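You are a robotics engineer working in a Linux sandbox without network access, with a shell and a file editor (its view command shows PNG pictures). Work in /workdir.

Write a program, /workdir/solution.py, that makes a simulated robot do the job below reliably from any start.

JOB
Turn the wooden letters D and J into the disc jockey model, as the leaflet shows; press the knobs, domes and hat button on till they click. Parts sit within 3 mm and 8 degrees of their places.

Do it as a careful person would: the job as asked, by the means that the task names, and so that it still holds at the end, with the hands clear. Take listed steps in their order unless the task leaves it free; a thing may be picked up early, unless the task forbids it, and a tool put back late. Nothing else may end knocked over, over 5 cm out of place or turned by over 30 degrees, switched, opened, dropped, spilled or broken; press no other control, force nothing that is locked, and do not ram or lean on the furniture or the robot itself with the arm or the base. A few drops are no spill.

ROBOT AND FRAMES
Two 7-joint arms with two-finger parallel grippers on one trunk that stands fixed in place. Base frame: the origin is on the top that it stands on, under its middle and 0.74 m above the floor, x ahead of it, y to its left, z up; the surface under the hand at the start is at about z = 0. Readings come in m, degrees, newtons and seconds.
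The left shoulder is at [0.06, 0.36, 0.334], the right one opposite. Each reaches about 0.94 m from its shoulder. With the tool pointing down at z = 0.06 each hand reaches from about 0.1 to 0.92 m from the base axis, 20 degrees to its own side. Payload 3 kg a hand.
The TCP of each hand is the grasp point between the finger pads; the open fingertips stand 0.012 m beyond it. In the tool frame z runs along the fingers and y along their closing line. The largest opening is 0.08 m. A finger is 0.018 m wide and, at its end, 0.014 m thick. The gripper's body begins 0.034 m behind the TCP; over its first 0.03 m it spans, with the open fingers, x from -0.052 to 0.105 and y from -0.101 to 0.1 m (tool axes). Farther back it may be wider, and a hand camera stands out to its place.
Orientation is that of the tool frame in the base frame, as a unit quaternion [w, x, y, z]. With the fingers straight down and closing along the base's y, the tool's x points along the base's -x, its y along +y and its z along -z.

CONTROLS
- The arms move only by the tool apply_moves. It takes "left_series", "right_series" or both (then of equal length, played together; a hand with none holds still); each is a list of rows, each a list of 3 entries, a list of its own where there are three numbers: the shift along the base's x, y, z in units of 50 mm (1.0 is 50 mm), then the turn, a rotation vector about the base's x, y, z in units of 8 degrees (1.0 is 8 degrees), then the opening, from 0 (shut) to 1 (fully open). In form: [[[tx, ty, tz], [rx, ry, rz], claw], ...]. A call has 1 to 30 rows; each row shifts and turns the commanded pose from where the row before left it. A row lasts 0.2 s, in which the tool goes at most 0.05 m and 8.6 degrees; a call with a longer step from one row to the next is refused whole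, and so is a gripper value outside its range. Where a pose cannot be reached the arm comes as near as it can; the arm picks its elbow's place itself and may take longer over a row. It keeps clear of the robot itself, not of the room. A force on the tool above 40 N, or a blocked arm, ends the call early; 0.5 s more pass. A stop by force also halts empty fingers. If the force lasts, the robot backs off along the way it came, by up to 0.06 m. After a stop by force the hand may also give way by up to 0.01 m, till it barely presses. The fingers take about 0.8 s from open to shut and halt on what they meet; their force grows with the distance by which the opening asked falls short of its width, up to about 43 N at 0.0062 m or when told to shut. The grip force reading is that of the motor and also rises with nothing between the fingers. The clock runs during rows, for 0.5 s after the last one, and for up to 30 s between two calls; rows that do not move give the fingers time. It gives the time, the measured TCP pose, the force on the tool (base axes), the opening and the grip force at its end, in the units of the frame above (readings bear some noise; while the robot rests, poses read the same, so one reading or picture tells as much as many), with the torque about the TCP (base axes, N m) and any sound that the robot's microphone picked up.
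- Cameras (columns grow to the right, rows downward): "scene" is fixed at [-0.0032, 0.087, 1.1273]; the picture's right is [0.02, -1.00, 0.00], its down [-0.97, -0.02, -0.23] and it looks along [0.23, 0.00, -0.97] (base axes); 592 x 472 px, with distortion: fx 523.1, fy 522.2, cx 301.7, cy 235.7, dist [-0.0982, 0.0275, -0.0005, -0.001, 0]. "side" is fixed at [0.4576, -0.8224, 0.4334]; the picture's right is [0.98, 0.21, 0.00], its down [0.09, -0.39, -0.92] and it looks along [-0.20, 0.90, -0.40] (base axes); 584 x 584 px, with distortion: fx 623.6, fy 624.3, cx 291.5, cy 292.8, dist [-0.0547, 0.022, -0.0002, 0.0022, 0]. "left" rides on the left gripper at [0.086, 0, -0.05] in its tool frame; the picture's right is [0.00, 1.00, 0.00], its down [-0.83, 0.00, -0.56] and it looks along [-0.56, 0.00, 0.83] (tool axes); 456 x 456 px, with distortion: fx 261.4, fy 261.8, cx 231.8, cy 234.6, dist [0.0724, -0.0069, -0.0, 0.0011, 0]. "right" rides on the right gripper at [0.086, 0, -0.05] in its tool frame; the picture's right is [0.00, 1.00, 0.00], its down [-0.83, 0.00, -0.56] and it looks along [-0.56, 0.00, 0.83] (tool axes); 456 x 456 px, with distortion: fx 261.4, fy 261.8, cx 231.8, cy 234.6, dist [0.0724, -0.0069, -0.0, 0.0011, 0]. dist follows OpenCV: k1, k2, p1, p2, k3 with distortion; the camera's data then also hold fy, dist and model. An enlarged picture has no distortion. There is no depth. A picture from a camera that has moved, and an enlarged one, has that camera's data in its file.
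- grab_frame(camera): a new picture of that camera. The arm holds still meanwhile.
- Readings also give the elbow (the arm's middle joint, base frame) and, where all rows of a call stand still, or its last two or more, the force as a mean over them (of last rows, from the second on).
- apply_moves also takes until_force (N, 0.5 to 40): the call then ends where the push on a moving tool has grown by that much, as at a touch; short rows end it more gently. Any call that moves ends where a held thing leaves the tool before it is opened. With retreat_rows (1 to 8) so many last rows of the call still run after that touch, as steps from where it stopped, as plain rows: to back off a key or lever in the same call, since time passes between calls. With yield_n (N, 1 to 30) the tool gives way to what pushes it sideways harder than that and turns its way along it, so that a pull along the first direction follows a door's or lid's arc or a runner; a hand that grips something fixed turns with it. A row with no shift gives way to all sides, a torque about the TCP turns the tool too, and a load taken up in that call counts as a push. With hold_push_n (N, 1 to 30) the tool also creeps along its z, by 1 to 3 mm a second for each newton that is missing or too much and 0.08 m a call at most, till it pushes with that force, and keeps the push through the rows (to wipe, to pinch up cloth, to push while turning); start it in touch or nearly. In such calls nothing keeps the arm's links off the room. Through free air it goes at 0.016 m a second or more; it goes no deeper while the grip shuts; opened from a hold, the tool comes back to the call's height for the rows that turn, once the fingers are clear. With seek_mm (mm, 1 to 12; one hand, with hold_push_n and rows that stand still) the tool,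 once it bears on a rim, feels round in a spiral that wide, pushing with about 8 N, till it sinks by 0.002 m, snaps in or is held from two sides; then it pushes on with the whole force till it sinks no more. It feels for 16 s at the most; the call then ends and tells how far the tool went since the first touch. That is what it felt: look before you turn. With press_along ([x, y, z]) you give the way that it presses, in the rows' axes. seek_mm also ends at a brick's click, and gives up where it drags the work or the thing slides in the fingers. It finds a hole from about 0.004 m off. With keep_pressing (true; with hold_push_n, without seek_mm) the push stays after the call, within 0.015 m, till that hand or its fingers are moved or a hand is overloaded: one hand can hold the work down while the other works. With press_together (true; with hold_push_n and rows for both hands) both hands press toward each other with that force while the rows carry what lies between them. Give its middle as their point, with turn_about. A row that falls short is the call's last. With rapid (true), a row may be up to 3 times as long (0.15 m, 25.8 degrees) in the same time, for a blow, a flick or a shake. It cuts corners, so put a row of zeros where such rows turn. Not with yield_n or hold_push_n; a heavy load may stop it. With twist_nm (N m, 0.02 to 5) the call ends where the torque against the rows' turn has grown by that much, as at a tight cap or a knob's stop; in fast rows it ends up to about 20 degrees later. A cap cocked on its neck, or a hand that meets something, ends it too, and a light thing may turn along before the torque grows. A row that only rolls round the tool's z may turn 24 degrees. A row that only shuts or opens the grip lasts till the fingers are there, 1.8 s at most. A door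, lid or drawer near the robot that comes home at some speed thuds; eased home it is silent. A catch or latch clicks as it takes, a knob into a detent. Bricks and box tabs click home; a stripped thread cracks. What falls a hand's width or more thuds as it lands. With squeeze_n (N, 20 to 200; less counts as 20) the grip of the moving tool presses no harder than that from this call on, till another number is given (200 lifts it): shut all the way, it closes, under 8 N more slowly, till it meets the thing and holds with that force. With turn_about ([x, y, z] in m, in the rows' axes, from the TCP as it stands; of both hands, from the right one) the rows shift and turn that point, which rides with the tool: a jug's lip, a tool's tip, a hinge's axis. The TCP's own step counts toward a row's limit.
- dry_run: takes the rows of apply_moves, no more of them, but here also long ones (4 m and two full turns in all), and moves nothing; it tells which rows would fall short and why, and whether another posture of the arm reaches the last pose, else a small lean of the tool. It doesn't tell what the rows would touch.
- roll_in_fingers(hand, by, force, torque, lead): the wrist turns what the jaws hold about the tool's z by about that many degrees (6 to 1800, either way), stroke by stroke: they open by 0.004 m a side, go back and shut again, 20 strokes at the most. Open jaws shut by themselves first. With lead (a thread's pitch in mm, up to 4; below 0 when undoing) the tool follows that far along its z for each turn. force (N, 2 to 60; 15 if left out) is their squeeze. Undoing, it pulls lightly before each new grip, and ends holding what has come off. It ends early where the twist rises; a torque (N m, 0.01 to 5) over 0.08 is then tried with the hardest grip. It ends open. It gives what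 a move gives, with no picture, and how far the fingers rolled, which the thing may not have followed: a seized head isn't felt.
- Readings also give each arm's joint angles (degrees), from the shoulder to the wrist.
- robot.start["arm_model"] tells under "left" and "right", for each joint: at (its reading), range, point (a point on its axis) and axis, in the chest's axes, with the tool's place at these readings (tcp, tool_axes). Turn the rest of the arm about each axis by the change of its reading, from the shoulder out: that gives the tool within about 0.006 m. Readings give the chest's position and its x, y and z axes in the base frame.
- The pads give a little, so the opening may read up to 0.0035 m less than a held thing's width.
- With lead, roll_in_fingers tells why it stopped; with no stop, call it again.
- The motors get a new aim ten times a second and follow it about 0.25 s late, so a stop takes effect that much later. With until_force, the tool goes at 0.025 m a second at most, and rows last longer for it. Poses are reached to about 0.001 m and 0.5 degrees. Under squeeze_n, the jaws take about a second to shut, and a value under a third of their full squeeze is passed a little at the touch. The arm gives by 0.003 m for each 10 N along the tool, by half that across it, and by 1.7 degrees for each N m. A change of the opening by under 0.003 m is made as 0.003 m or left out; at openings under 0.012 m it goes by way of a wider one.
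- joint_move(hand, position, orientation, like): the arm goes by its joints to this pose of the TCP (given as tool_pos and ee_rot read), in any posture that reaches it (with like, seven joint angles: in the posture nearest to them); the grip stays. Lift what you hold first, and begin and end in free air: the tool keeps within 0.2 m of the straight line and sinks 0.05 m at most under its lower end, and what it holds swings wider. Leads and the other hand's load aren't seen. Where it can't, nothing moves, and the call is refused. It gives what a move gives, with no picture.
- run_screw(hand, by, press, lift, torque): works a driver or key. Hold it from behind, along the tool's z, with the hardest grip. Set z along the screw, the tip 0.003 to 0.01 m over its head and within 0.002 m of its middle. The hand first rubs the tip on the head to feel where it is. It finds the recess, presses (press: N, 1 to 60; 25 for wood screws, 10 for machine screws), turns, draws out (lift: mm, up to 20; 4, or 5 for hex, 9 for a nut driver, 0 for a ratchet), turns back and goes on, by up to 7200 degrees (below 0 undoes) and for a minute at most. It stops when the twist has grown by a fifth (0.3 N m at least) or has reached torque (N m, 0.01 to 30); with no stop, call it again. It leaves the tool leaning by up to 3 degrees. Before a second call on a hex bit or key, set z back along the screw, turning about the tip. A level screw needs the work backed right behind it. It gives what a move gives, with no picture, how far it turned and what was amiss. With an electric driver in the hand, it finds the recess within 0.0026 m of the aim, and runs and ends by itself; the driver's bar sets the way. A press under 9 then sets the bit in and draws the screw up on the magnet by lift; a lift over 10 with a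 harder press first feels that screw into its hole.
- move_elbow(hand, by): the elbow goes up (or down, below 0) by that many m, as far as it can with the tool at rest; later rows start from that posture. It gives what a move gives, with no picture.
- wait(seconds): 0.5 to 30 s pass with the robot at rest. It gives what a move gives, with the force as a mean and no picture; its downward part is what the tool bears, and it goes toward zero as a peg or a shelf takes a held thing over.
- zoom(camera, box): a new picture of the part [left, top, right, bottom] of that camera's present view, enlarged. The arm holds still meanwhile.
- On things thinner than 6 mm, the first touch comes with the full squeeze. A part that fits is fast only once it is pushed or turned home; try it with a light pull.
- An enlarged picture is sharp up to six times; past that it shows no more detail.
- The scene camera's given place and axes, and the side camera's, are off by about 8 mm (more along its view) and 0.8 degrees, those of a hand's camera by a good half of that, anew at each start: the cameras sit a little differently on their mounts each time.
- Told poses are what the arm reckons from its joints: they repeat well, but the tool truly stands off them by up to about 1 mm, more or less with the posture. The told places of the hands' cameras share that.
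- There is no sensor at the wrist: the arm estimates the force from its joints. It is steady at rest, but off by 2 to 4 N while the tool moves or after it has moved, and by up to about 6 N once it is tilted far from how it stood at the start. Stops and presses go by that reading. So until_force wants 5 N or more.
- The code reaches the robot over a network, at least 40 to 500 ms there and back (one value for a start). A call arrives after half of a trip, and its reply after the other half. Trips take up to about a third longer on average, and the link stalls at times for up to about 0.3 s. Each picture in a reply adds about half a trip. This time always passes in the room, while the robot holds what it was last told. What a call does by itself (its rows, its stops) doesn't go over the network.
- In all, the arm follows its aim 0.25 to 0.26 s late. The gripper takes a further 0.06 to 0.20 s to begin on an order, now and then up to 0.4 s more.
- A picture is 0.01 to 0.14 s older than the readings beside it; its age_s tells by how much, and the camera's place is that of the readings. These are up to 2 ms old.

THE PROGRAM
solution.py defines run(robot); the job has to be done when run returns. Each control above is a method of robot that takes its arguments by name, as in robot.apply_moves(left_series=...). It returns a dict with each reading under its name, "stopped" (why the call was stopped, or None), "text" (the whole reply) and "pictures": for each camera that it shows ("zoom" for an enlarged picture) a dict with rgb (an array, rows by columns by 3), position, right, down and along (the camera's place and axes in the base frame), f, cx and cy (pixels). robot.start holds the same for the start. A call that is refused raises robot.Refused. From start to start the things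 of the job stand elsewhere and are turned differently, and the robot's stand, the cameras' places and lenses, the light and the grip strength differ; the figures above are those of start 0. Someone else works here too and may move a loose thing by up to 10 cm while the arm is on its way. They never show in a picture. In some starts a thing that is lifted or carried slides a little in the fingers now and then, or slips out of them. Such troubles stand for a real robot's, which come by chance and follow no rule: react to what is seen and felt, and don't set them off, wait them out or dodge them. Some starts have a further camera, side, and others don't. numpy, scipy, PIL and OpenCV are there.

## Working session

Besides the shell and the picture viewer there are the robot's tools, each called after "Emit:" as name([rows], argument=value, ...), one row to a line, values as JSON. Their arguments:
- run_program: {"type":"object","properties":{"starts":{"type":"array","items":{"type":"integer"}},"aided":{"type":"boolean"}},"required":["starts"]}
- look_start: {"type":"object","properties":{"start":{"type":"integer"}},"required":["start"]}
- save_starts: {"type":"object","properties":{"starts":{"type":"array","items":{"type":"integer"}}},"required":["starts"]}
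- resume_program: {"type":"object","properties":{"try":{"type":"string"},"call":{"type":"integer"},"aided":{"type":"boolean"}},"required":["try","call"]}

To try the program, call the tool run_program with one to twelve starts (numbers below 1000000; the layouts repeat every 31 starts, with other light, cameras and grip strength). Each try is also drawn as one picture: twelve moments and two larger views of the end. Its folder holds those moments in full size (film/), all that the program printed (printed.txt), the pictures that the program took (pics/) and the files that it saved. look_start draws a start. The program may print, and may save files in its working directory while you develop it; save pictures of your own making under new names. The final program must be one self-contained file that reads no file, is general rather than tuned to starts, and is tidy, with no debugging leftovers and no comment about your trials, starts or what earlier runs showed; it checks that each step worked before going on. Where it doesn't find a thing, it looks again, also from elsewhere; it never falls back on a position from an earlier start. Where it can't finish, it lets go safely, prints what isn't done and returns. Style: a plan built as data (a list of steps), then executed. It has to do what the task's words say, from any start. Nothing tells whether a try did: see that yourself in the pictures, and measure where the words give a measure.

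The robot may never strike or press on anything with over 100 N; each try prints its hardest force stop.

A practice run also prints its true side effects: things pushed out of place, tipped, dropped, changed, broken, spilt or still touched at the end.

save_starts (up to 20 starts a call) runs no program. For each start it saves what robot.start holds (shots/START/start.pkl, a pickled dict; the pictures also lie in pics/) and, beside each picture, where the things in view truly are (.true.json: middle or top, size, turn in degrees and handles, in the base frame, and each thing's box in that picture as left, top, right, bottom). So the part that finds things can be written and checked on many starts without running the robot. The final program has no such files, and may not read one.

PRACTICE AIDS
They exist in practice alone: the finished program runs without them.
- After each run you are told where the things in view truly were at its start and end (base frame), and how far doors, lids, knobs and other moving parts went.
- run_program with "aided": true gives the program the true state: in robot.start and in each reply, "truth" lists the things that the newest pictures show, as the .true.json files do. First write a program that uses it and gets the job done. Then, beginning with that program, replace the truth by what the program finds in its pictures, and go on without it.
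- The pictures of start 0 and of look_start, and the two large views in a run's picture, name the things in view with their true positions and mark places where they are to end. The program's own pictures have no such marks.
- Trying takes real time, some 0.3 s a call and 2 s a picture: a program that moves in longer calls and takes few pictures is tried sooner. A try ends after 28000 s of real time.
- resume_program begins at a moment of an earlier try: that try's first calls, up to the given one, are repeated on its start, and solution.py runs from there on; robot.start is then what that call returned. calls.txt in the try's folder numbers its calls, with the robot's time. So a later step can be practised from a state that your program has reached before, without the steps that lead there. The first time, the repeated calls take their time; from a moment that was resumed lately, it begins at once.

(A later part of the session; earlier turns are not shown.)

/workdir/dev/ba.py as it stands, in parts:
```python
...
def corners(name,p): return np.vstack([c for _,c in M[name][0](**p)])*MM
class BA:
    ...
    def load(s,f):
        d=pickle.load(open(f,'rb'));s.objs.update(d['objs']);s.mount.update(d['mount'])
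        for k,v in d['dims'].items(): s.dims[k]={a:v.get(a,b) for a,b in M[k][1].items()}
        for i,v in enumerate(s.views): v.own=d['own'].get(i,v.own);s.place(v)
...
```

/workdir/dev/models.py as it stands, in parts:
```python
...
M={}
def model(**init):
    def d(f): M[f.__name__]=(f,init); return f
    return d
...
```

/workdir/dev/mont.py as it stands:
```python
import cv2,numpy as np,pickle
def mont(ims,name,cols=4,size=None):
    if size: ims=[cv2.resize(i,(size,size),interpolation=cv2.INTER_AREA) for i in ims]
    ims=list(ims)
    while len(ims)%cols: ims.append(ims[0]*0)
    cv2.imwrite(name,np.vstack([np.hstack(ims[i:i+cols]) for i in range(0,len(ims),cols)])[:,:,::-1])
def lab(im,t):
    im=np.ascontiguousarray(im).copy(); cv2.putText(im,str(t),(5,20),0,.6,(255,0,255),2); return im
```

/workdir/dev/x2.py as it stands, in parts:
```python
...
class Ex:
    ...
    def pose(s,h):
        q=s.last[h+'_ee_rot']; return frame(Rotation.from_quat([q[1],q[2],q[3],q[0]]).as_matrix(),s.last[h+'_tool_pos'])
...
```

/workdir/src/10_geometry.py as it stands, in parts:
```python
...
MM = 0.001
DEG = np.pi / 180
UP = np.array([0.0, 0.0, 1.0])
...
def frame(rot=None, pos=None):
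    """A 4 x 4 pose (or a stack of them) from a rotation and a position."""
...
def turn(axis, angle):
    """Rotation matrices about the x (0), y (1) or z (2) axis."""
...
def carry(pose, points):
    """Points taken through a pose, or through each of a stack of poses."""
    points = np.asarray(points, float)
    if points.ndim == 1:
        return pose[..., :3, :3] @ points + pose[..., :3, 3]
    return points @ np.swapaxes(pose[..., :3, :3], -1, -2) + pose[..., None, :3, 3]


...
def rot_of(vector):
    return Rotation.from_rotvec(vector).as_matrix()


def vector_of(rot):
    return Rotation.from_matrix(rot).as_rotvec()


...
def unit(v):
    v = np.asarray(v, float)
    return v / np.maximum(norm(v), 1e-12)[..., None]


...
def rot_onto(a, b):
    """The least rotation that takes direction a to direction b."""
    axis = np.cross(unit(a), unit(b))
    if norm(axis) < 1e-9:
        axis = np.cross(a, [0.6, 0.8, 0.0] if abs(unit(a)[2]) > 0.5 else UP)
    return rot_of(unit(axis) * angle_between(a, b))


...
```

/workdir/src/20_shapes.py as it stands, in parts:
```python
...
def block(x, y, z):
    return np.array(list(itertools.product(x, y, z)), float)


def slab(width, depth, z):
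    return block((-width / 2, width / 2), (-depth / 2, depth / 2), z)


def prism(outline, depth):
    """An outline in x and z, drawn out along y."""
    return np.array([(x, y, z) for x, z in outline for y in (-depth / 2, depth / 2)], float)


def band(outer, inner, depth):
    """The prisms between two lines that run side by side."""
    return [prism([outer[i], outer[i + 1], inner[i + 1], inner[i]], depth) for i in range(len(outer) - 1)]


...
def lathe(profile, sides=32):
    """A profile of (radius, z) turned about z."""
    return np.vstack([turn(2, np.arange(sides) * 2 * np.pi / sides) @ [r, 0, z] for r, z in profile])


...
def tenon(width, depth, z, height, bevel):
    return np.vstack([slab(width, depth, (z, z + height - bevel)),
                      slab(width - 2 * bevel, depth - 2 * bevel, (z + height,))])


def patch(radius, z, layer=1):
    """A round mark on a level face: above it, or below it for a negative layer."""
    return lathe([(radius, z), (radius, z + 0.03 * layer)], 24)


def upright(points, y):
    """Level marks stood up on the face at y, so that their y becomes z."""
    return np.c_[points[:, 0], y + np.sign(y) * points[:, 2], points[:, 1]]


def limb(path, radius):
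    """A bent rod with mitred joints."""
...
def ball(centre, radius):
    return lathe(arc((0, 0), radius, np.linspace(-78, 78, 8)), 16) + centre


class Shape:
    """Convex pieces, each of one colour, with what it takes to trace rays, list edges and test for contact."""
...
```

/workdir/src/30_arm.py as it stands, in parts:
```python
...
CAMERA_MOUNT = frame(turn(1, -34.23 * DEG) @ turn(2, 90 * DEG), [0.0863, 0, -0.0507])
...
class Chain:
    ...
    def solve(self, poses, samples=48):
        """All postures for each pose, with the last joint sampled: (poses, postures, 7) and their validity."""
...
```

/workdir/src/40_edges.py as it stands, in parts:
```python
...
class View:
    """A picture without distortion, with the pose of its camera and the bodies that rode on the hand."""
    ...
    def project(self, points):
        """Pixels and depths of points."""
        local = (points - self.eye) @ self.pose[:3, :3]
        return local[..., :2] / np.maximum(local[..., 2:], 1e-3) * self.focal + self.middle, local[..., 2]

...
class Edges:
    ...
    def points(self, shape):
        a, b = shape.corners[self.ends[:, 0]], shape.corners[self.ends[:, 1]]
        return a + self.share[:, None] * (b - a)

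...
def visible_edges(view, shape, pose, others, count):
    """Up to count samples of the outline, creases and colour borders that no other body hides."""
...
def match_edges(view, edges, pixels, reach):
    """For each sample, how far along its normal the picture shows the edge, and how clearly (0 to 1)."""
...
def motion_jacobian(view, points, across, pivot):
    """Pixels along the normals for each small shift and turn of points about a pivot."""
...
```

View /workdir/tmp/a.png

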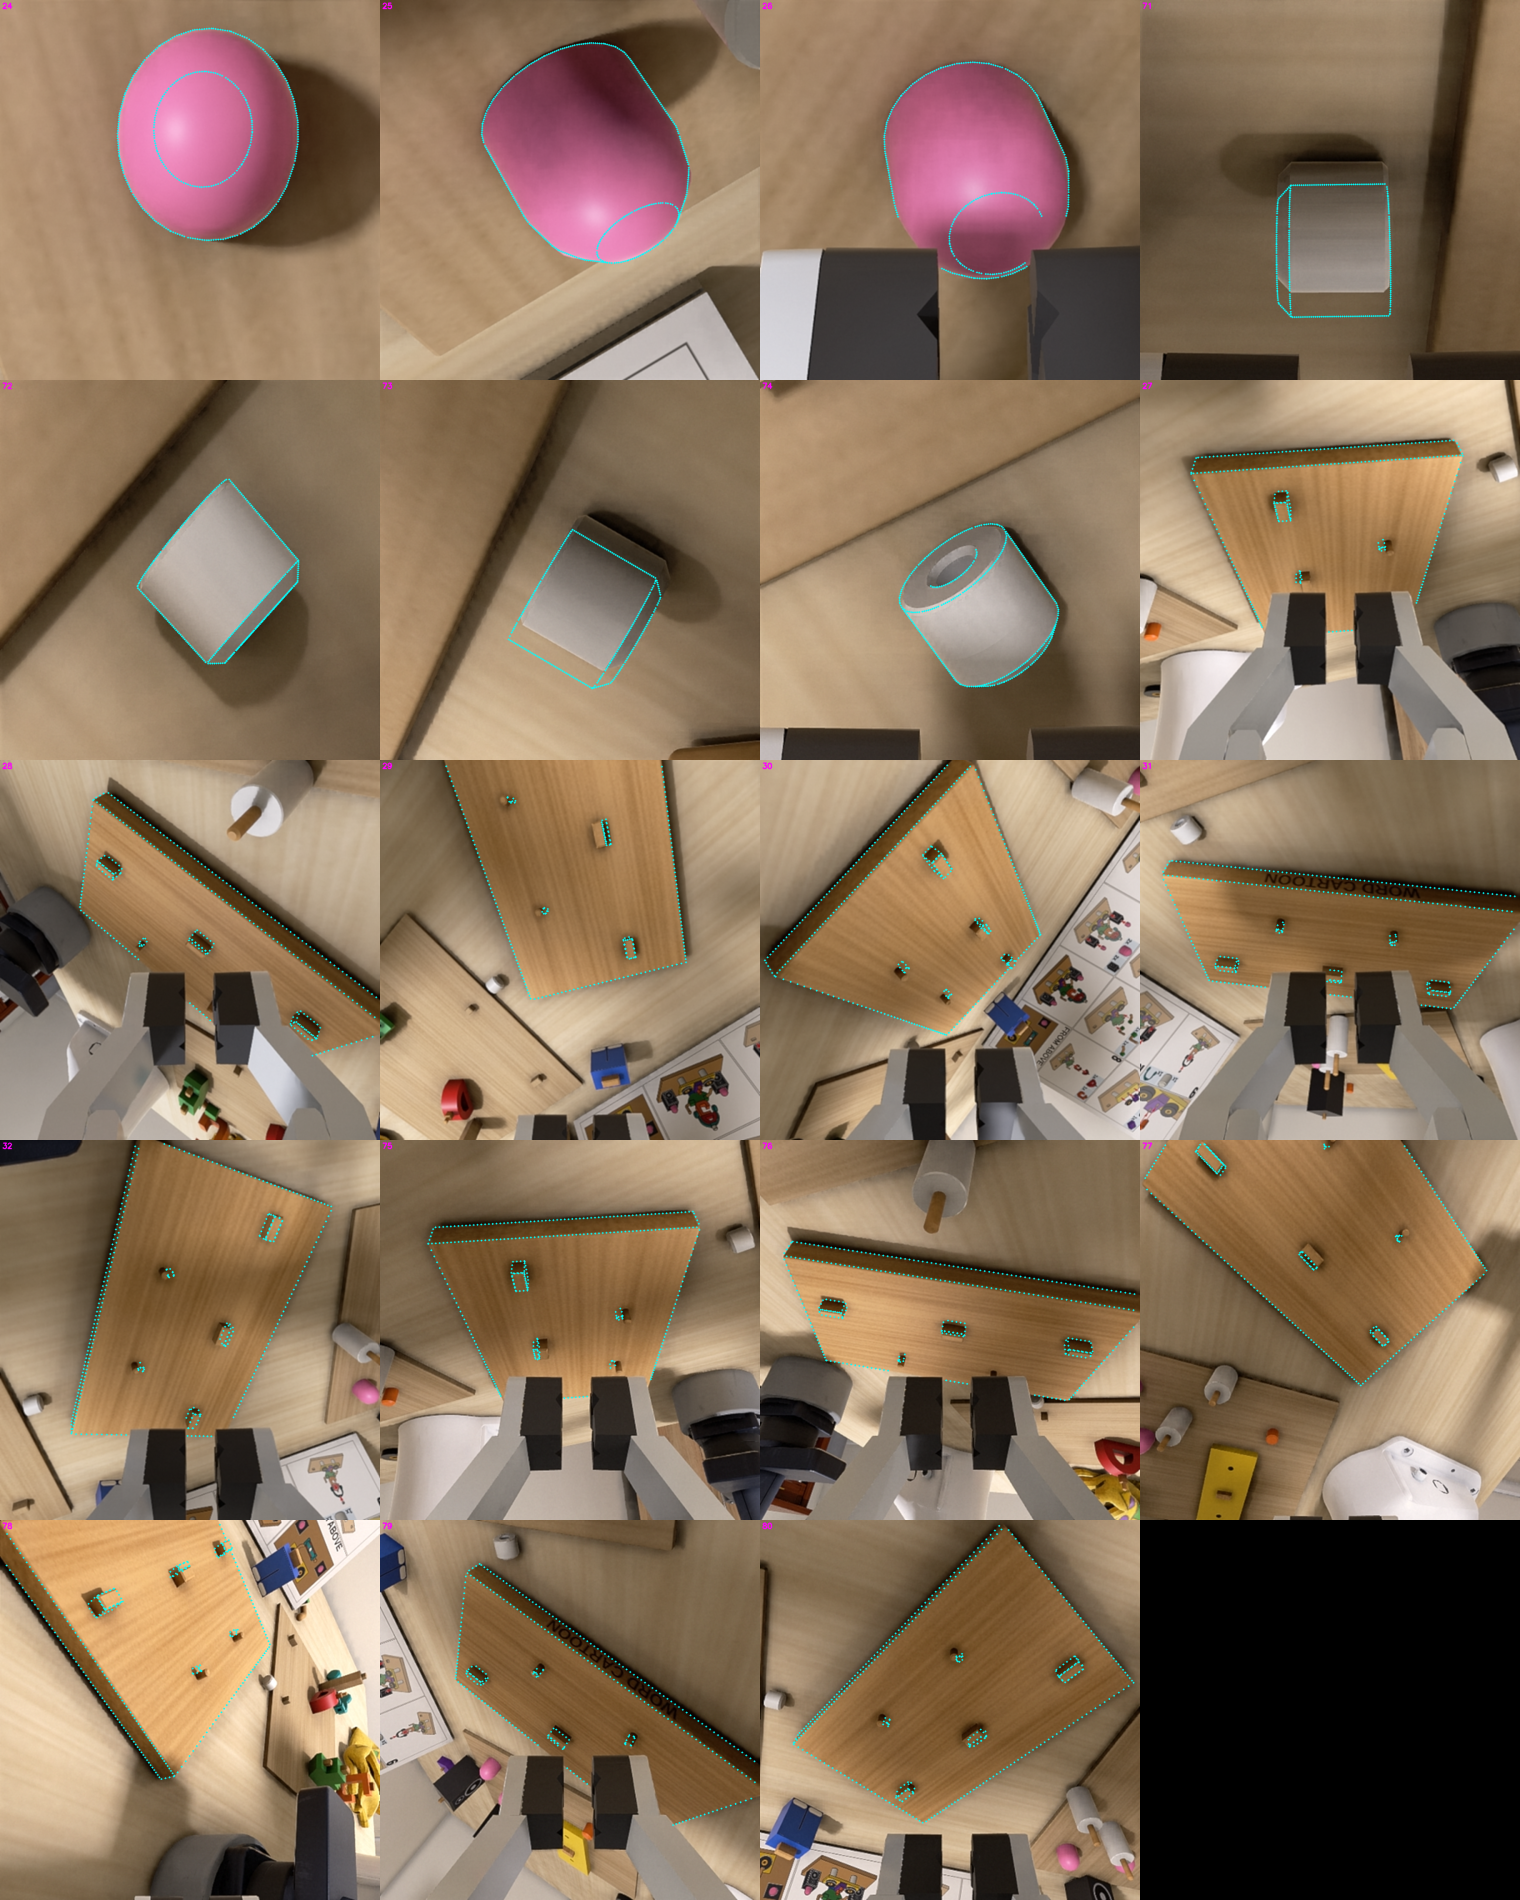

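```bash
cd /workdir/dev; cat > fing.py <<'E'
from ba import *
np.set_printoptions(suppress=True,linewidth=200,precision=3)
def fviews(L,hand,tags=('fz',)):
    return [l for l in L if l['tag'] in tags and l['cam']==hand]
def fit_pad(sets,dims,free_mount=False,name='pad',reaches=(30,15,8,5,3,3,2,2),fitdims=True,draw=None):
    """sets: list of [logs, mount correction]"""
    for reach in reaches:
        sh=Shape(M[name][0](**dims));D=np.array([(corners(name,{**dims,a:b+.01})-sh.corners)/.01 for a,b in dims.items()])
        nd=len(D);n=nd+6*len(sets);rows=[];ims=[]
        for si,(logs,mt) in enumerate(sets):
            for l in logs:
                v=View(l['pic'],CAMERA_MOUNT@mt);w=l['state'][l['cam']+'_gripper_width'];im=cv2.resize(l['pic']['rgb'],None,fx=2,fy=2)
                for a in (0,np.pi):
                    P=frame(turn(2,a))@frame(pos=[0,w/2,0]);e=visible_edges(v,sh,P,[],300)
                    if len(e.share)<20: continue
                    X=carry(P,e.points(sh));px=v.project(X)[0];off,wt=match_edges(v,e,px,reach)
                    for p in px: cv2.circle(im,tuple(np.round((p*2+.5)*8).astype(int)),14,(0,255,255),-1,cv2.LINE_AA,3)
                    Jo=motion_jacobian(v,X,e.across,P[:3,3]);Jc=-motion_jacobian(v,X,e.across,v.eye);R=v.pose[:3,:3];Jc=np.c_[Jc[:,:3]@R,Jc[:,3:]@R]
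                    dd=D[:,e.ends[:,0]]*(1-e.share[:,None])+D[:,e.ends[:,1]]*e.share[:,None]
                    J=np.zeros((len(off),n));J[:,:nd]=np.einsum('pnj,nj->np',dd,Jo[:,:3]@P[:3,:3])*fitdims;J[:,nd+6*si:nd+6*si+6]=Jc*free_mount
                    rows.append((J,off,wt))
                ims.append(im)
        J,r,w=[np.concatenate(a) for a in zip(*rows)];x=np.zeros(n);sig=max(.5,reach/4)
        pri=np.r_[np.ones(nd),np.tile(1/np.array([.005]*3+[.01]*3)**2,len(sets))]
        for it in range(6):
            ww=w/(1+((r-J@x)/(sig*(2 if it<2 else 1)))**2)**(1 if it<3 else 2)/(2*sig)**2
            x=np.linalg.solve(J.T@(J*ww[:,None])+np.diag(pri),J.T@(ww*r))
        dims={a:b+c for (a,b),c in zip(dims.items(),x)}
        for si,s in enumerate(sets): d=x[nd+6*si:][:6];s[1]=s[1]@frame(rot_of(d[3:]),d[:3])
    print({k:round(float(v),2) for k,v in dims.items()},'med',np.median(abs(r)),(abs(r)<1).mean())
    for s in sets: print(s[1][:3,3]/MM,vector_of(s[1][:3,:3])/DEG)
    if draw: mont(ims,draw,4,380)
    return dims
if __name__=='__main__':
    L=pickle.load(open('../runs/006_start0/log.pkl','rb'));mt=pickle.load(open('../tmp/ba3.pkl','rb'))['mount']
    print([l['state'][l['cam']+'_gripper_width'] for l in L if l['tag']=='fz'])
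    sets=[[fviews(L,h),mt[h]] for h in ('left','right')]
    for s in sets: fit_pad([s],M['pad'][1])
    d=fit_pad(sets,M['pad'][1],draw='../tmp/a.png')
    fit_pad(sets,d,True,fitdims=False)
E
python fing.py
```

```text
[0.08, 0.08, 0.04, 0.04, 0.008, 0.008, 0.08, 0.08, 0.04, 0.04, 0.008, 0.008]
{'a': 8.81, 'y0': 0.04, 'y1': 8.38, 'y2': 9.83, 'z0': -6.0, 'z1': 9.14, 'c': -0.01, 'k': 2.11} med 0.7991065829992294 0.6143518518518518
[-2.596  3.644  2.556] [-0.031 -0.03   0.528]
{'a': 8.84, 'y0': 0.08, 'y1': 8.72, 'y2': 9.84, 'z0': -5.58, 'z1': 9.73, 'c': 0.01, 'k': -1.33} med 0.9414393659681082 0.5250231696014829
[-2.139 -3.623  2.938] [-0.172  0.128  0.015]
{'a': 8.8, 'y0': 0.03, 'y1': 8.18, 'y2': 10.01, 'z0': -5.99, 'z1': 9.75, 'c': -0.01, 'k': 0.02} med 0.9286183938384056 0.532485549132948
[-2.596  3.644  2.556] [-0.031 -0.03   0.528]
[-2.139 -3.623  2.938] [-0.172  0.128  0.015]
{'a': 8.8, 'y0': 0.03, 'y1': 8.18, 'y2': 10.01, 'z0': -5.99, 'z1': 9.75, 'c': -0.01, 'k': 0.02} med 0.6875329613685608 0.6313843309452276
[-2.647  3.724  2.567] [0.014 0.01  0.489]
[-1.925 -3.175  2.608] [-0.057  0.054  0.027]
```

View /workdir/tmp/a.png

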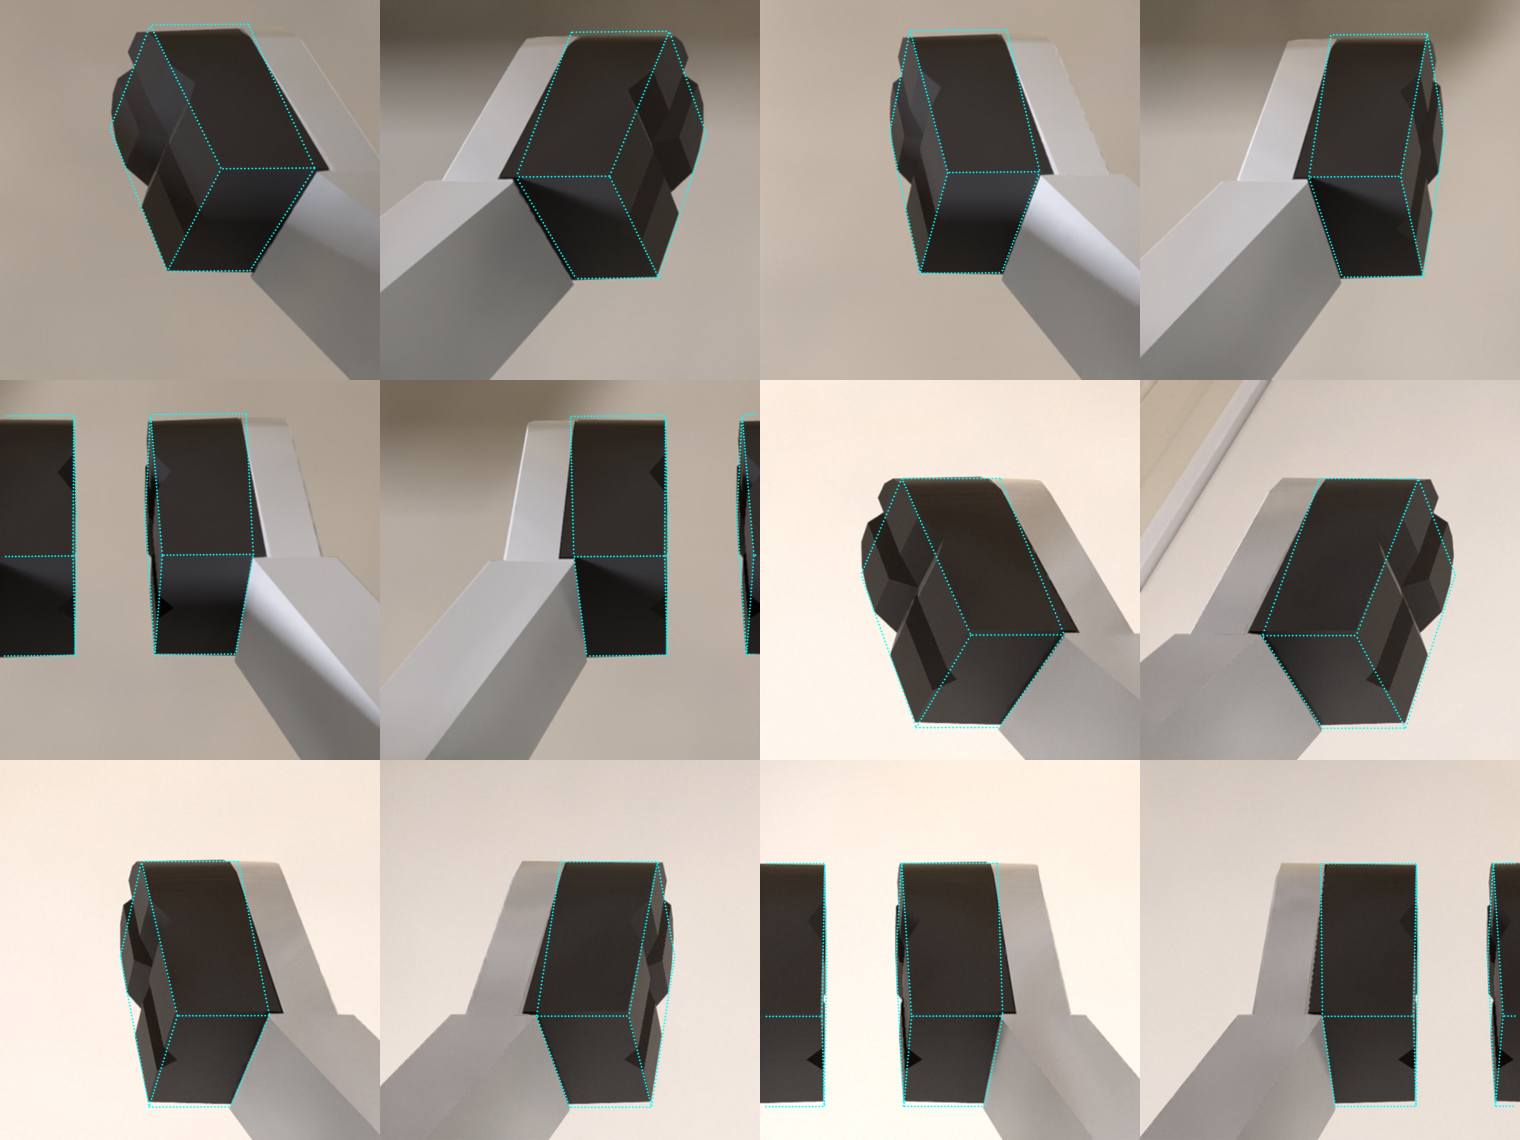

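```bash
cd /workdir/dev; cat >> models2.py <<'E'
@model(a=8.8,y0=0,y1=9.7,y2=9.9,z0=-6,z1=9.6,yb=14.3,yc=14.3,s0=8.2,s1=15.3,t0=14,t1=26,ta=10.5,sa=8.9,at=6)
def finger(a,y0,y1,y2,z0,z1,yb,yc,s0,s1,t0,t1,ta,sa,at):
    m=lambda *r:np.array([(s*x,y,z) for s in(1,-1) for x,y,z in r])
    return [('black',m((a,y0,z0),(a,y1,z0),(a,y0,z1),(a,y2,z1))),('white',m((a,y1,z0),(a,y2,z1),(a,yb,z0),(a,yc,z1))),
            ('white',m((sa,s0,z0),(sa,s1,z0),(ta,t0,-30),(ta,t1,-30)))]
E
cat > /tmp/t1.py <<'E'
import sys; sys.path.insert(0,'/workdir/dev')
from fing import *
L=pickle.load(open('../runs/006_start0/log.pkl','rb'));mt=pickle.load(open('../tmp/ba3.pkl','rb'))['mount']
sets=[[fviews(L,h),mt[h]] for h in ('left','right')]
for s in sets: fit_pad([s],M['finger'][1],name='finger')
d=fit_pad(sets,M['finger'][1],name='finger')
d=fit_pad(sets,d,True,name='finger',draw='../tmp/a.png',reaches=(8,5,3,3,2,2))
L5=pickle.load(open('../runs/005_start0/log.pkl','rb'))
sets=[[fviews(L5,h,('fz1','fz0.5')),np.eye(4)] for h in ('left','right')]
fit_pad(sets,d,True,name='finger',fitdims=False,reaches=(90,60,30,15,8,5,3,3,2))
E
python /tmp/t1.py
```

```text
{'a': 8.84, 'y0': 0.02, 'y1': 9.35, 'y2': 9.39, 'z0': -6.01, 'z1': 9.14, 'yb': 14.48, 'yc': 14.35, 's0': 8.16, 's1': 15.85, 't0': 20.53, 't1': 28.43, 'ta': 12.49, 'sa': 8.4, 'at': 6.0} med 0.6684752851724625 0.6343416370106761
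[-2.596  3.644  2.556] [-0.031 -0.03   0.528]
{'a': 8.85, 'y0': 0.09, 'y1': 9.51, 'y2': 9.54, 'z0': -5.59, 'z1': 9.72, 'yb': 14.52, 'yc': 14.14, 's0': 8.3, 's1': 15.57, 't0': 15.35, 't1': 29.23, 'ta': 11.7, 'sa': 8.91, 'at': 6.0} med 0.8659572452306747 0.556640625
[-2.139 -3.623  2.938] [-0.172  0.128  0.015]
{'a': 8.83, 'y0': 0.03, 'y1': 9.51, 'y2': 9.56, 'z0': -6.01, 'z1': 9.73, 'yb': 14.49, 'yc': 14.35, 's0': 8.16, 's1': 15.9, 't0': 20.63, 't1': 28.41, 'ta': 12.15, 'sa': 8.52, 'at': 6.0} med 0.9209530651569366 0.543271409152696
[-2.596  3.644  2.556] [-0.031 -0.03   0.528]
[-2.139 -3.623  2.938] [-0.172  0.128  0.015]
{'a': 8.71, 'y0': -0.0, 'y1': 9.49, 'y2': 9.5, 'z0': -5.77, 'z1': 9.51, 'yb': 14.41, 'yc': 14.23, 's0': 8.16, 's1': 15.78, 't0': 20.52, 't1': 28.48, 'ta': 12.33, 'sa': 8.24, 'at': 6.0} med 0.5654990077018738 0.6999085086916743
[-2.815  4.245  2.672] [0.398 0.117 0.465]
[-1.988 -3.105  2.813] [0.018 0.085 0.017]
{'a': 8.71, 'y0': -0.0, 'y1': 9.49, 'y2': 9.5, 'z0': -5.77, 'z1': 9.51, 'yb': 14.41, 'yc': 14.23, 's0': 8.16, 's1': 15.78, 't0': 20.52, 't1': 28.48, 'ta': 12.33, 'sa': 8.24, 'at': 6.0} med 0.6074170172214508 0.6688
[-2.789  4.262  2.66 ] [0.412 0.096 0.461]
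[-1.892 -3.009  2.833] [0.059 0.04  0.038]
```

View /workdir/tmp/a.png

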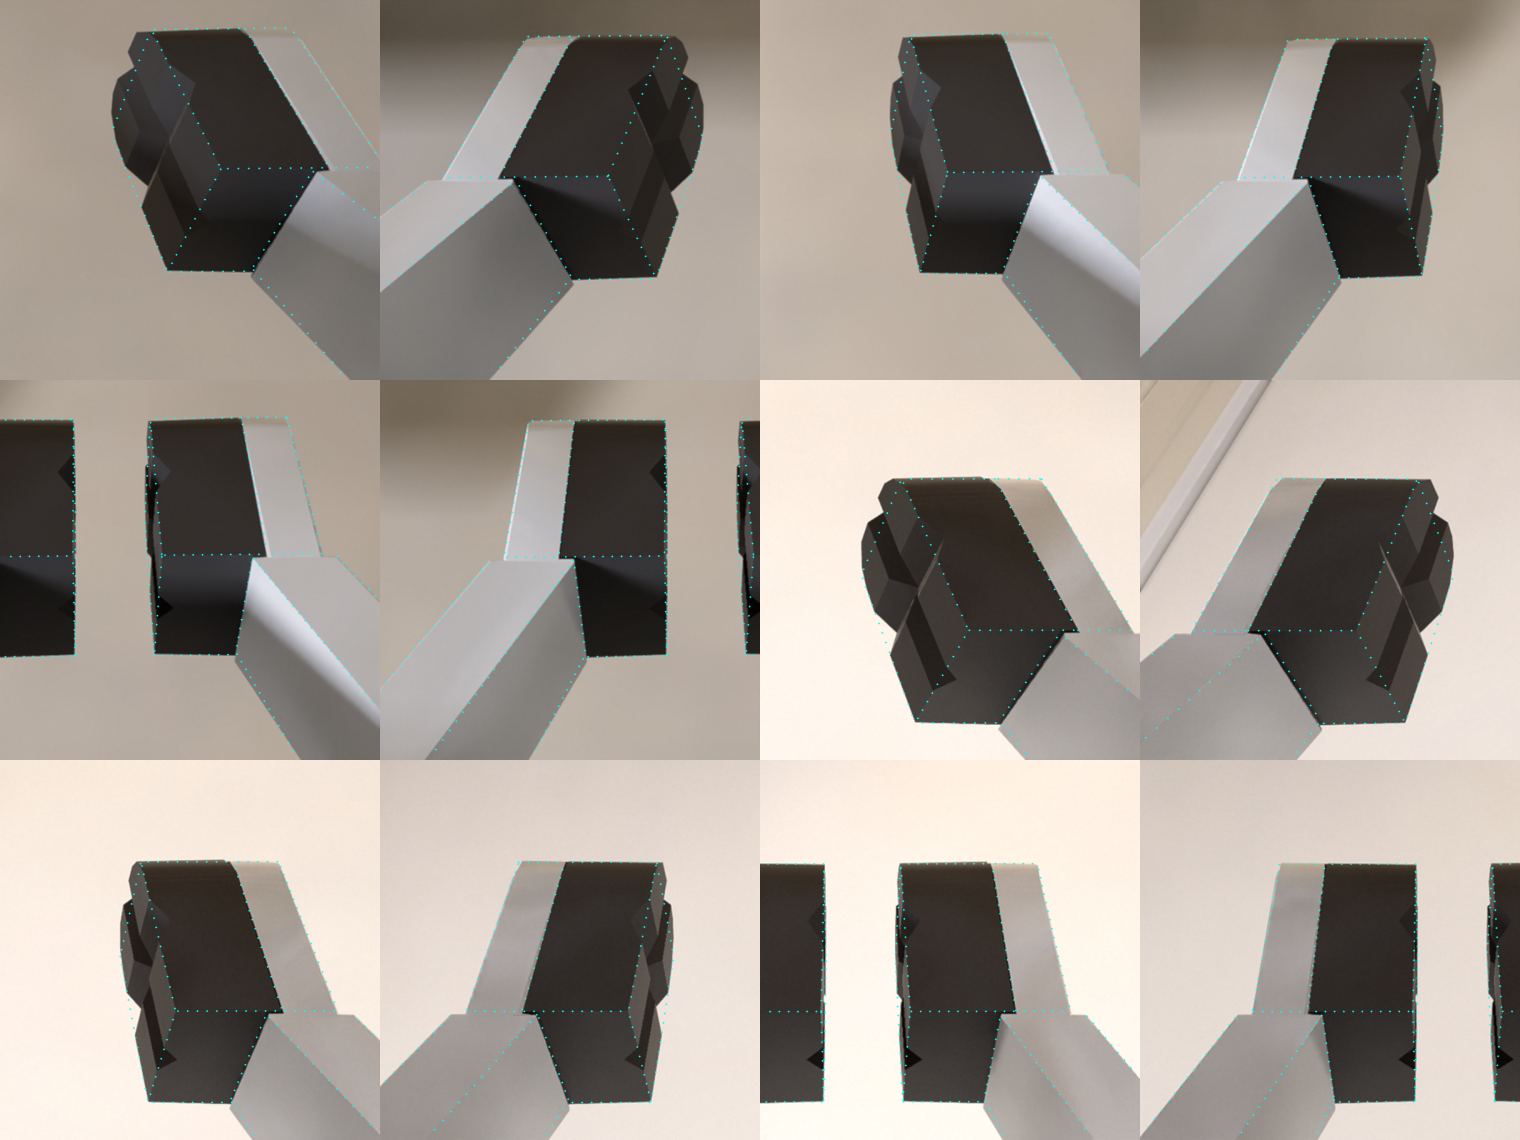

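```bash
cd /workdir; cat > src/25_kit.py <<'E'

# ----------------------------------------------------------------------------
# The kit. A part's frame lies in the mouth of its socket, with z up and -y to the front.
# ----------------------------------------------------------------------------

ROUND = 24
X, Y, Z = np.eye(3)
STAGE_TOP = 18


@dataclass(eq=False)
class Kind:
    """A sort of thing: its look, how many turns about z leave it the same, and where fingers can pinch it."""
    pieces: list
    turns: int = 1
    pinches: list = ()  # (closing axis, width, places), in millimetres

    @cached_property
    def shape(self):
        return Shape(self.pieces)

    @property
    def colour(self):
        return COLOUR_INDEX[self.pieces[0][0]]

    @property
    def symmetries(self):
        return frame(turn(2, np.arange(self.turns) * 2 * np.pi / self.turns))


@dataclass(eq=False)
class Body:
    kind: Kind
    pose: np.ndarray

    @property
    def shape(self):
        return self.kind.shape

    @property
    def centre(self):
        return carry(self.pose, self.shape.centre)

    @property
    def cloud(self):
        return carry(self.pose, self.shape.cloud)

    def moved(self, by):
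        return Body(self.kind, by @ self.pose)


def painted(colour, *pieces):
    return [(colour, piece) for piece in pieces]


def both_sides(piece, by=(0, 0, 0)):
    return [(piece + by) * [side, 1, 1] for side in (1, -1)]


def round_socket(radius):
    return painted('hole', patch(radius + 1.1, 0, -1))


def slot(width, depth):
    return painted('hole', slab(width + 2.2, depth + 2.2, (-0.03, 0)))


def round_rod(start, end, share):
    """Pinches all round a rod of 10 mm."""
    start, end = np.array(start, float), np.array(end, float)
    ring = turn(2, np.arange(6) * 30 * DEG) @ X @ rot_onto(UP, end - start).T
    return [(axis, 10, [start + share * (end - start)]) for axis in ring]


def cone(radius, z, rim, dot):
    return [(colour, upright(patch(r, 0, layer) + (0, z, 0), -20))
            for colour, r, layer in (('grey', radius, 1), ('black', radius - rim, 2), ('grey', dot, 3))]


def letter_j():
    bend = np.linspace(180, 270, 7)
    outer = [(-23, 27)] + arc((-9, 14), 14, bend) + arc((9, 14), 14, bend + 90) + [(23, 45)]
    inner = [(-11, 27)] + arc((-6, 18), 5, bend) + arc((6, 18), 5, bend + 90) + [(11, 45)]
    return band(outer, inner, 20) + [block((-14, 23), (-10, 10), (45, 54))]


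def letter_d():
    bend = np.linspace(0, 180, 17)
    outer, inner = arc((0, 8.8), (26, 25.9), bend), arc((0, 10), (14.1, 15.1), bend)
    return band(outer, inner, 20) + [prism([(-26, 0), (26, 0), outer[0], inner[0], inner[-1], outer[-1]], 20)]


def headband():
    outer = [(34, -42)] + arc((0, -25.7), (34, 34.3), np.linspace(0, 77, 9))
    inner = [(28.5, -42)] + arc((0, -25.7), (28.5, 28.7), np.linspace(0, 75, 9))
    cup = lathe([(11, 28.5), (13, 30.5), (13, 37.5), (10, 40.5)], 24)[:, ::-1] - 50 * Z
    return [half for piece in band(outer, inner, 12) + [cup] for half in both_sides(piece)]


def toy_arm(path):
    return (painted('green', slab(16, 18, (0, 13))) + painted('wood', *limb(path, 5), ball(path[-1], 6))
            + slot(7, 7))


REACHING_PATH = [(-3.4, -11.2, 6), (-14, -26, 6), (-15.2, -48, 6)]
RAISED_PATH = [(10.9, 0, 7), (22.8, 0, 9.7), (24.9, 0, 12.4), (24, 0, 38)]

STAGE = Kind(painted('wood', slab(250, 160, (0, STAGE_TOP)), *both_sides(peg(3, STAGE_TOP, 10, 1.2), (43, -37, 0)),
                     *(tenon(18, 8, STAGE_TOP, 11, 1.2) + (x, 30, 0) for x in (-96, 0, 96))))
LEG = Kind(painted('white', lathe([(12, 0), (12, 39)])) + painted('wood', peg(3, 39, 21.5, 1.2)) + round_socket(3),
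           ROUND, [(X, 24, [(0, 0, z) for z in (30, 20, 10)])])
DESK = Kind(painted('yellow', slab(136, 54, (0, 9.7))) + painted('wood', tenon(8, 18, 9.7, 7.2, 1.2))
            + painted('hole', *both_sides(patch(3.25, 9.7), 43 * X), *both_sides(patch(4.2, 0, -1), 43 * X)),
            2, [(Y, 54, [(x, 0, 5) for x in (0, 20, 45)]), (Z, 10, [(58, 0, 5), (20, 18, 5), (20, -18, 5)])])
RECORD = Kind(painted('black', lathe([(21, 0), (21, 9)], 48)) + painted('yellow', patch(8.1, 9))
              + painted('black', patch(4.5, 9, 2)), ROUND, [(X, 42, [(0, 0, 4.5)]), (Z, 9, [(14, 0, 4.5)])])
MIXER = Kind(painted('purple', slab(28, 48, (0, 14)))
             + painted('wood', *(peg(2.5, 14, 7, 1) + y * Y for y in (-13, 13))) + slot(8, 18),
             2, [(Y, 48, [(0, 0, 7)]), (X, 28, [(0, 0, 7), (0, 14, 7)])])
KNOB = Kind(painted('orange', lathe([(7, 0), (7, 13.5), (5.5, 15)])) + round_socket(2.5),
            ROUND, [(X, 14, [(0, 0, 9), (0, 0, 5)])])
TROUSERS = Kind(painted('blue', slab(38, 24, (0, 46))) + painted('wood', tenon(18, 8, 46, 10, 1.2)) + slot(18, 8)
                + painted('white', *(shoe for y in (-12, 12) for shoe in both_sides(upright(np.vstack(
                    [patch(3, 0) + (x, 4, 0) for x in (4.5, 15)]), y)))),
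                2, [(X, 38, [(0, 0, z) for z in (36, 23, 10)]),
                    (Y, 24, [(x, 0, z) for x in (0, 10) for z in (36, 23, 10)])])
SHIRT = Kind(painted('green', prism([(19, 0), (36, 17), (36, 24), (-36, 24), (-36, 17), (-19, 0)], 24),
                     slab(35, 24, (24, 39)))
             + painted('wood', tenon(14, 8, 39, 9, 1.1), *both_sides(tenon(7, 7, 24, 10, 1.1), 27 * X)) + slot(18, 8),
             2, [(Y, 24, [(0, 0, 30), (0, 0, 19), (0, 0, 8), (22, 0, 16)]), (X, 72, [(0, 0, 20.5)])])
REACHING_ARM = Kind(toy_arm(REACHING_PATH), 1, [(X, 16, [(0, 1, 7)]), (Z, 13, [(0, 1, 6.5)])]
                    + round_rod(*REACHING_PATH[:2], 0.45) + round_rod(*REACHING_PATH[1:], 0.45))
RAISED_ARM = Kind(toy_arm(RAISED_PATH), 1, [(Y, 18, [(0, 0, 7), (3, 0, 7)]), (Z, 13, [(-2, 0, 6.5)])]
                  + round_rod(*RAISED_PATH[2:], 0.5))
HEAD = Kind(painted('orange', *letter_j()) + painted('wood', tenon(14, 8, 54, 7, 1.2)) + slot(14, 8), 1,
            [(Y, 20, [(0, 0, 49), (16, 0, 47), (17, 0, 30), (0, 0, 7), (-16, 0, 17)]), (X, 46, [(0, 0, 20)])])
HAT = Kind(painted('red', *letter_d()) + painted('wood', tenon(7, 7, 34, 9, 1), peg(2.5, 43, 7, 1)) + slot(14, 8), 2,
           [(Y, 20, [(0, 0, 29), (18, 0, 16), (0, 0, 5)]), (X, 52, [(0, 0, 5)])])
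HEADPHONES = Kind(painted('teal', slab(18, 16, (0, 8.7)), *headband()) + painted('hole', slab(7.6, 7.6, (-0.03, 8.73))),
                  2, [(Y, 16, [(0, 0, 4.5)]), (Y, 12, [(22, 0, -3.5), (31, 0, -26)]), (X, 5.5, [(31.2, 0, -27)]),
                      (unit(X + Z), 6, [(22, 0, -3.5)]), (X, 12, [(34.5, 0, -50)]), (Y, 26, [(34, 0, -50)])])
BUTTON = Kind(painted('white', lathe([(7.5, 0), (7.5, 11.5), (6, 13)])) + round_socket(2.5),
              ROUND, [(X, 15, [(0, 0, 7)])])
SPEAKER = Kind(painted('black', slab(44, 40, (0, 62))) + painted('wood', peg(3, 62, 8, 1.2)) + slot(18, 8)
               + cone(16.1, 21, 2.3, 4.9) + cone(7.8, 47, 1.1, 2.4),
               1, [(axis, width, [(0, 0, z) for z in (50, 31, 12)]) for axis, width in ((X, 44), (Y, 40))])
DOME = Kind(painted('pink', lathe([(12, 0), (12, 13.4), (10.8, 18.5), (9, 21.2), (6.1, 24)]))
            + round_socket(3), ROUND, [(X, 24, [(0, 0, 8)])])

FINGER = Kind(painted('black', block((-8.8, 8.8), (0, 9.5), (-5.8, 9.5)))
              + painted('white', block((-8.8, 8.8), (9.5, 14.4), (-5.8, 9.5)), np.vstack(
                  [block((-8.4, 8.4), (8.2, 15.8), (-5.8,)), block((-12.2, 12.2), (20.5, 28.5), (-30,))])))
E
cd dev; cat > /tmp/t1.py <<'E'
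import sys; sys.path.insert(0,'/workdir/dev')
from load import *
import json
np.set_printoptions(suppress=True,linewidth=200,precision=2)
L=pickle.load(open('../runs/006_start0/log.pkl','rb'))
def lc(rgb): 
    l=np.log(rgb.astype(float)+4);return np.stack([l[...,0]-l[...,1],l[...,1]-l[...,2],l.mean(-1)],-1)
for i in range(9,111,6):
    c=lc(L[i]['pic']['rgb'].reshape(-1,3));m=(c[:,1]>.1)&(c[:,1]<.6)&(c[:,0]>.03)&(c[:,0]<.3)
    print(i,L[i]['cam'],np.median(c[m],0),m.mean().round(2),np.percentile(L[i]['pic']['rgb'].mean(-1),[50]),L[i]['pic']['rgb'].mean().round())
for s in range(34):
    st=start(s);o=[]
    for cam,p in st['pictures'].items():
        c=lc(p['rgb'].reshape(-1,3));y=c[:,0]+c[:,1];m=y>np.percentile(y,70)
        o.append(f"{cam[:2]} {np.median(c[m],0)}")
    print(s,*o)
E
python /tmp/t1.py
```

```text
9 left [0.17 0.23 4.51] 0.75 [76.67] 84.0
15 left [0.13 0.19 4.87] 0.82 [124.] 113.0
21 left [0.13 0.2  4.5 ] 0.72 [83.] 79.0
27 left [0.13 0.19 4.85] 0.69 [104.] 99.0
33 left [0.19 0.24 4.95] 0.74 [139.] 131.0
39 left [0.15 0.22 4.91] 0.66 [132.33] 126.0
45 left [0.17 0.27 4.62] 0.7 [104.33] 112.0
51 right [0.13 0.19 5.13] 0.36 [173.33] 174.0
57 right [0.12 0.16 5.19] 0.71 [157.33] 126.0
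63 right [0.19 0.27 5.16] 0.57 [84.] 109.0
69 right [0.17 0.26 5.02] 0.75 [137.] 131.0
75 right [0.15 0.23 4.76] 0.8 [108.33] 101.0
81 right [0.19 0.27 4.88] 0.62 [102.33] 111.0
87 right [0.17 0.24 5.2 ] 0.55 [145.33] 124.0
93 right [0.13 0.19 5.18] 0.84 [152.33] 146.0
99 right [0.17 0.26 4.71] 0.56 [107.67] 114.0
105 right [0.17 0.26 5.16] 0.73 [171.67] 151.0
0 sc [0.17 0.26 4.59] ri [0.17 0.23 4.7 ] le [0.17 0.24 4.72] si [0.15 0.25 4.7 ]
1 sc [0.19 0.3  4.48] ri [0.11 0.21 5.04] le [0.15 0.29 4.38] si [0.14 0.23 5.09]
2 sc [0.09 0.19 4.9 ] ri [0.12 0.2  4.51] le [0.16 0.26 4.85] si [0.18 0.29 4.73]
3 sc [0.1  0.14 4.99] ri [0.16 0.21 4.9 ] le [0.16 0.28 4.44] si [0.13 0.2  5.  ]
4 sc [0.17 0.27 4.58] ri [0.15 0.2  4.97] le [0.21 0.34 4.38] si [0.19 0.29 4.84]
5 sc [0.12 0.21 4.74] ri [0.09 0.15 4.55] le [0.1  0.18 4.77] si [0.17 0.23 4.68]
6 sc [0.11 0.15 4.64] ri [0.1  0.11 5.05] le [0.17 0.18 4.9 ] si [0.18 0.19 4.97]
7 sc [0.15 0.27 4.61] ri [0.18 0.25 5.05] le [0.09 0.23 4.49] si [0.09 0.22 4.88]
8 sc [0.15 0.23 4.71] ri [0.15 0.25 4.72] le [0.14 0.31 4.8 ] si [0.18 0.36 4.47]
9 sc [0.14 0.27 4.65] ri [0.16 0.24 4.88] le [0.13 0.27 4.58] si [0.17 0.28 4.92]
10 sc [0.16 0.28 4.42] ri [0.08 0.16 4.98] le [0.14 0.26 4.45] si [0.16 0.26 4.82]
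11 sc [0.15 0.28 4.63] ri [0.2  0.41 4.78] le [0.2  0.32 4.38] si [0.22 0.31 4.76]
12 sc [0.2  0.28 4.52] ri [0.21 0.32 4.31] le [0.19 0.28 4.6 ] si [0.21 0.3  4.59]
13 sc [0.09 0.21 4.77] ri [0.13 0.22 4.55] le [0.14 0.28 4.49] si [0.09 0.21 4.74]
14 sc [0.12 0.12 4.83] ri [0.25 0.37 4.17] le [0.12 0.2  4.81] si [0.13 0.18 4.66]
15 sc [0.13 0.25 4.62] ri [0.3  0.55 4.22] le [0.21 0.39 4.67] si [0.16 0.32 4.45]
16 sc [0.16 0.28 4.64] ri [0.18 0.3  4.62] le [0.15 0.29 4.51] si [0.2  0.34 4.62]
17 sc [0.16 0.34 4.64] ri [0.21 0.36 4.43] le [0.21 0.42 4.84] si [0.14 0.32 4.76]
18 sc [0.18 0.28 4.58] ri [0.18 0.27 4.52] le [0.16 0.27 4.77] si [0.16 0.26 4.67]
19 sc [0.21 0.35 4.39] ri [0.19 0.27 4.89] le [0.16 0.25 4.63] si [0.18 0.32 4.81]
20 sc [0.18 0.29 4.54] ri [0.11 0.16 4.86] le [0.2  0.3  4.34] si [0.18 0.25 4.68]
21 sc [0.15 0.31 4.67] ri [0.16 0.28 4.85] le [0.17 0.34 4.61] si [0.16 0.26 4.73]
22 sc [0.32 0.35 4.44] ri [0.11 0.16 4.97] le [0.13 0.22 4.53] si [0.16 0.24 4.88]
23 sc [0.16 0.31 4.61] ri [0.07 0.16 4.64] le [0.23 0.31 4.86] si [0.15 0.29 4.83]
24 sc [0.09 0.19 4.73] ri [0.07 0.17 5.04] le [0.09 0.21 4.74] si [0.11 0.21 4.78]
25 sc [0.13 0.19 4.67] ri [0.17 0.27 4.21] le [0.13 0.22 4.54] si [0.09 0.17 4.83]
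26 sc [0.15 0.21 4.53] ri [0.08 0.11 4.98] le [0.11 0.18 4.67] si [0.17 0.22 4.59]
27 sc [0.16 0.24 4.8 ] ri [0.05 0.11 4.6 ] le [0.17 0.24 4.5 ] si [0.15 0.22 4.91]
28 sc [0.13 0.25 4.61] ri [0.1  0.17 4.93] le [0.09 0.21 4.75] si [0.12 0.21 4.96]
29 sc [0.07 0.19 4.71] ri [0.18 0.24 4.77] le [0.2  0.29 4.44] si [0.12 0.21 4.81]
30 sc [0.12 0.22 4.61] ri [0.05 0.13 5.12] le [0.18 0.29 4.82] si [0.14 0.23 4.58]
31 sc [0.13 0.25 4.69] ri [-0.05  0.14  4.68] le [0.1  0.22 4.84] si [0.1  0.24 4.85]
32 sc [0.2  0.32 4.45] ri [0.2  0.3  4.92] le [0.16 0.29 4.3 ] si [0.18 0.26 4.93]
33 sc [0.15 0.21 4.76] ri [0.16 0.24 4.41] le [0.15 0.25 4.93] si [0.22 0.29 4.57]
```

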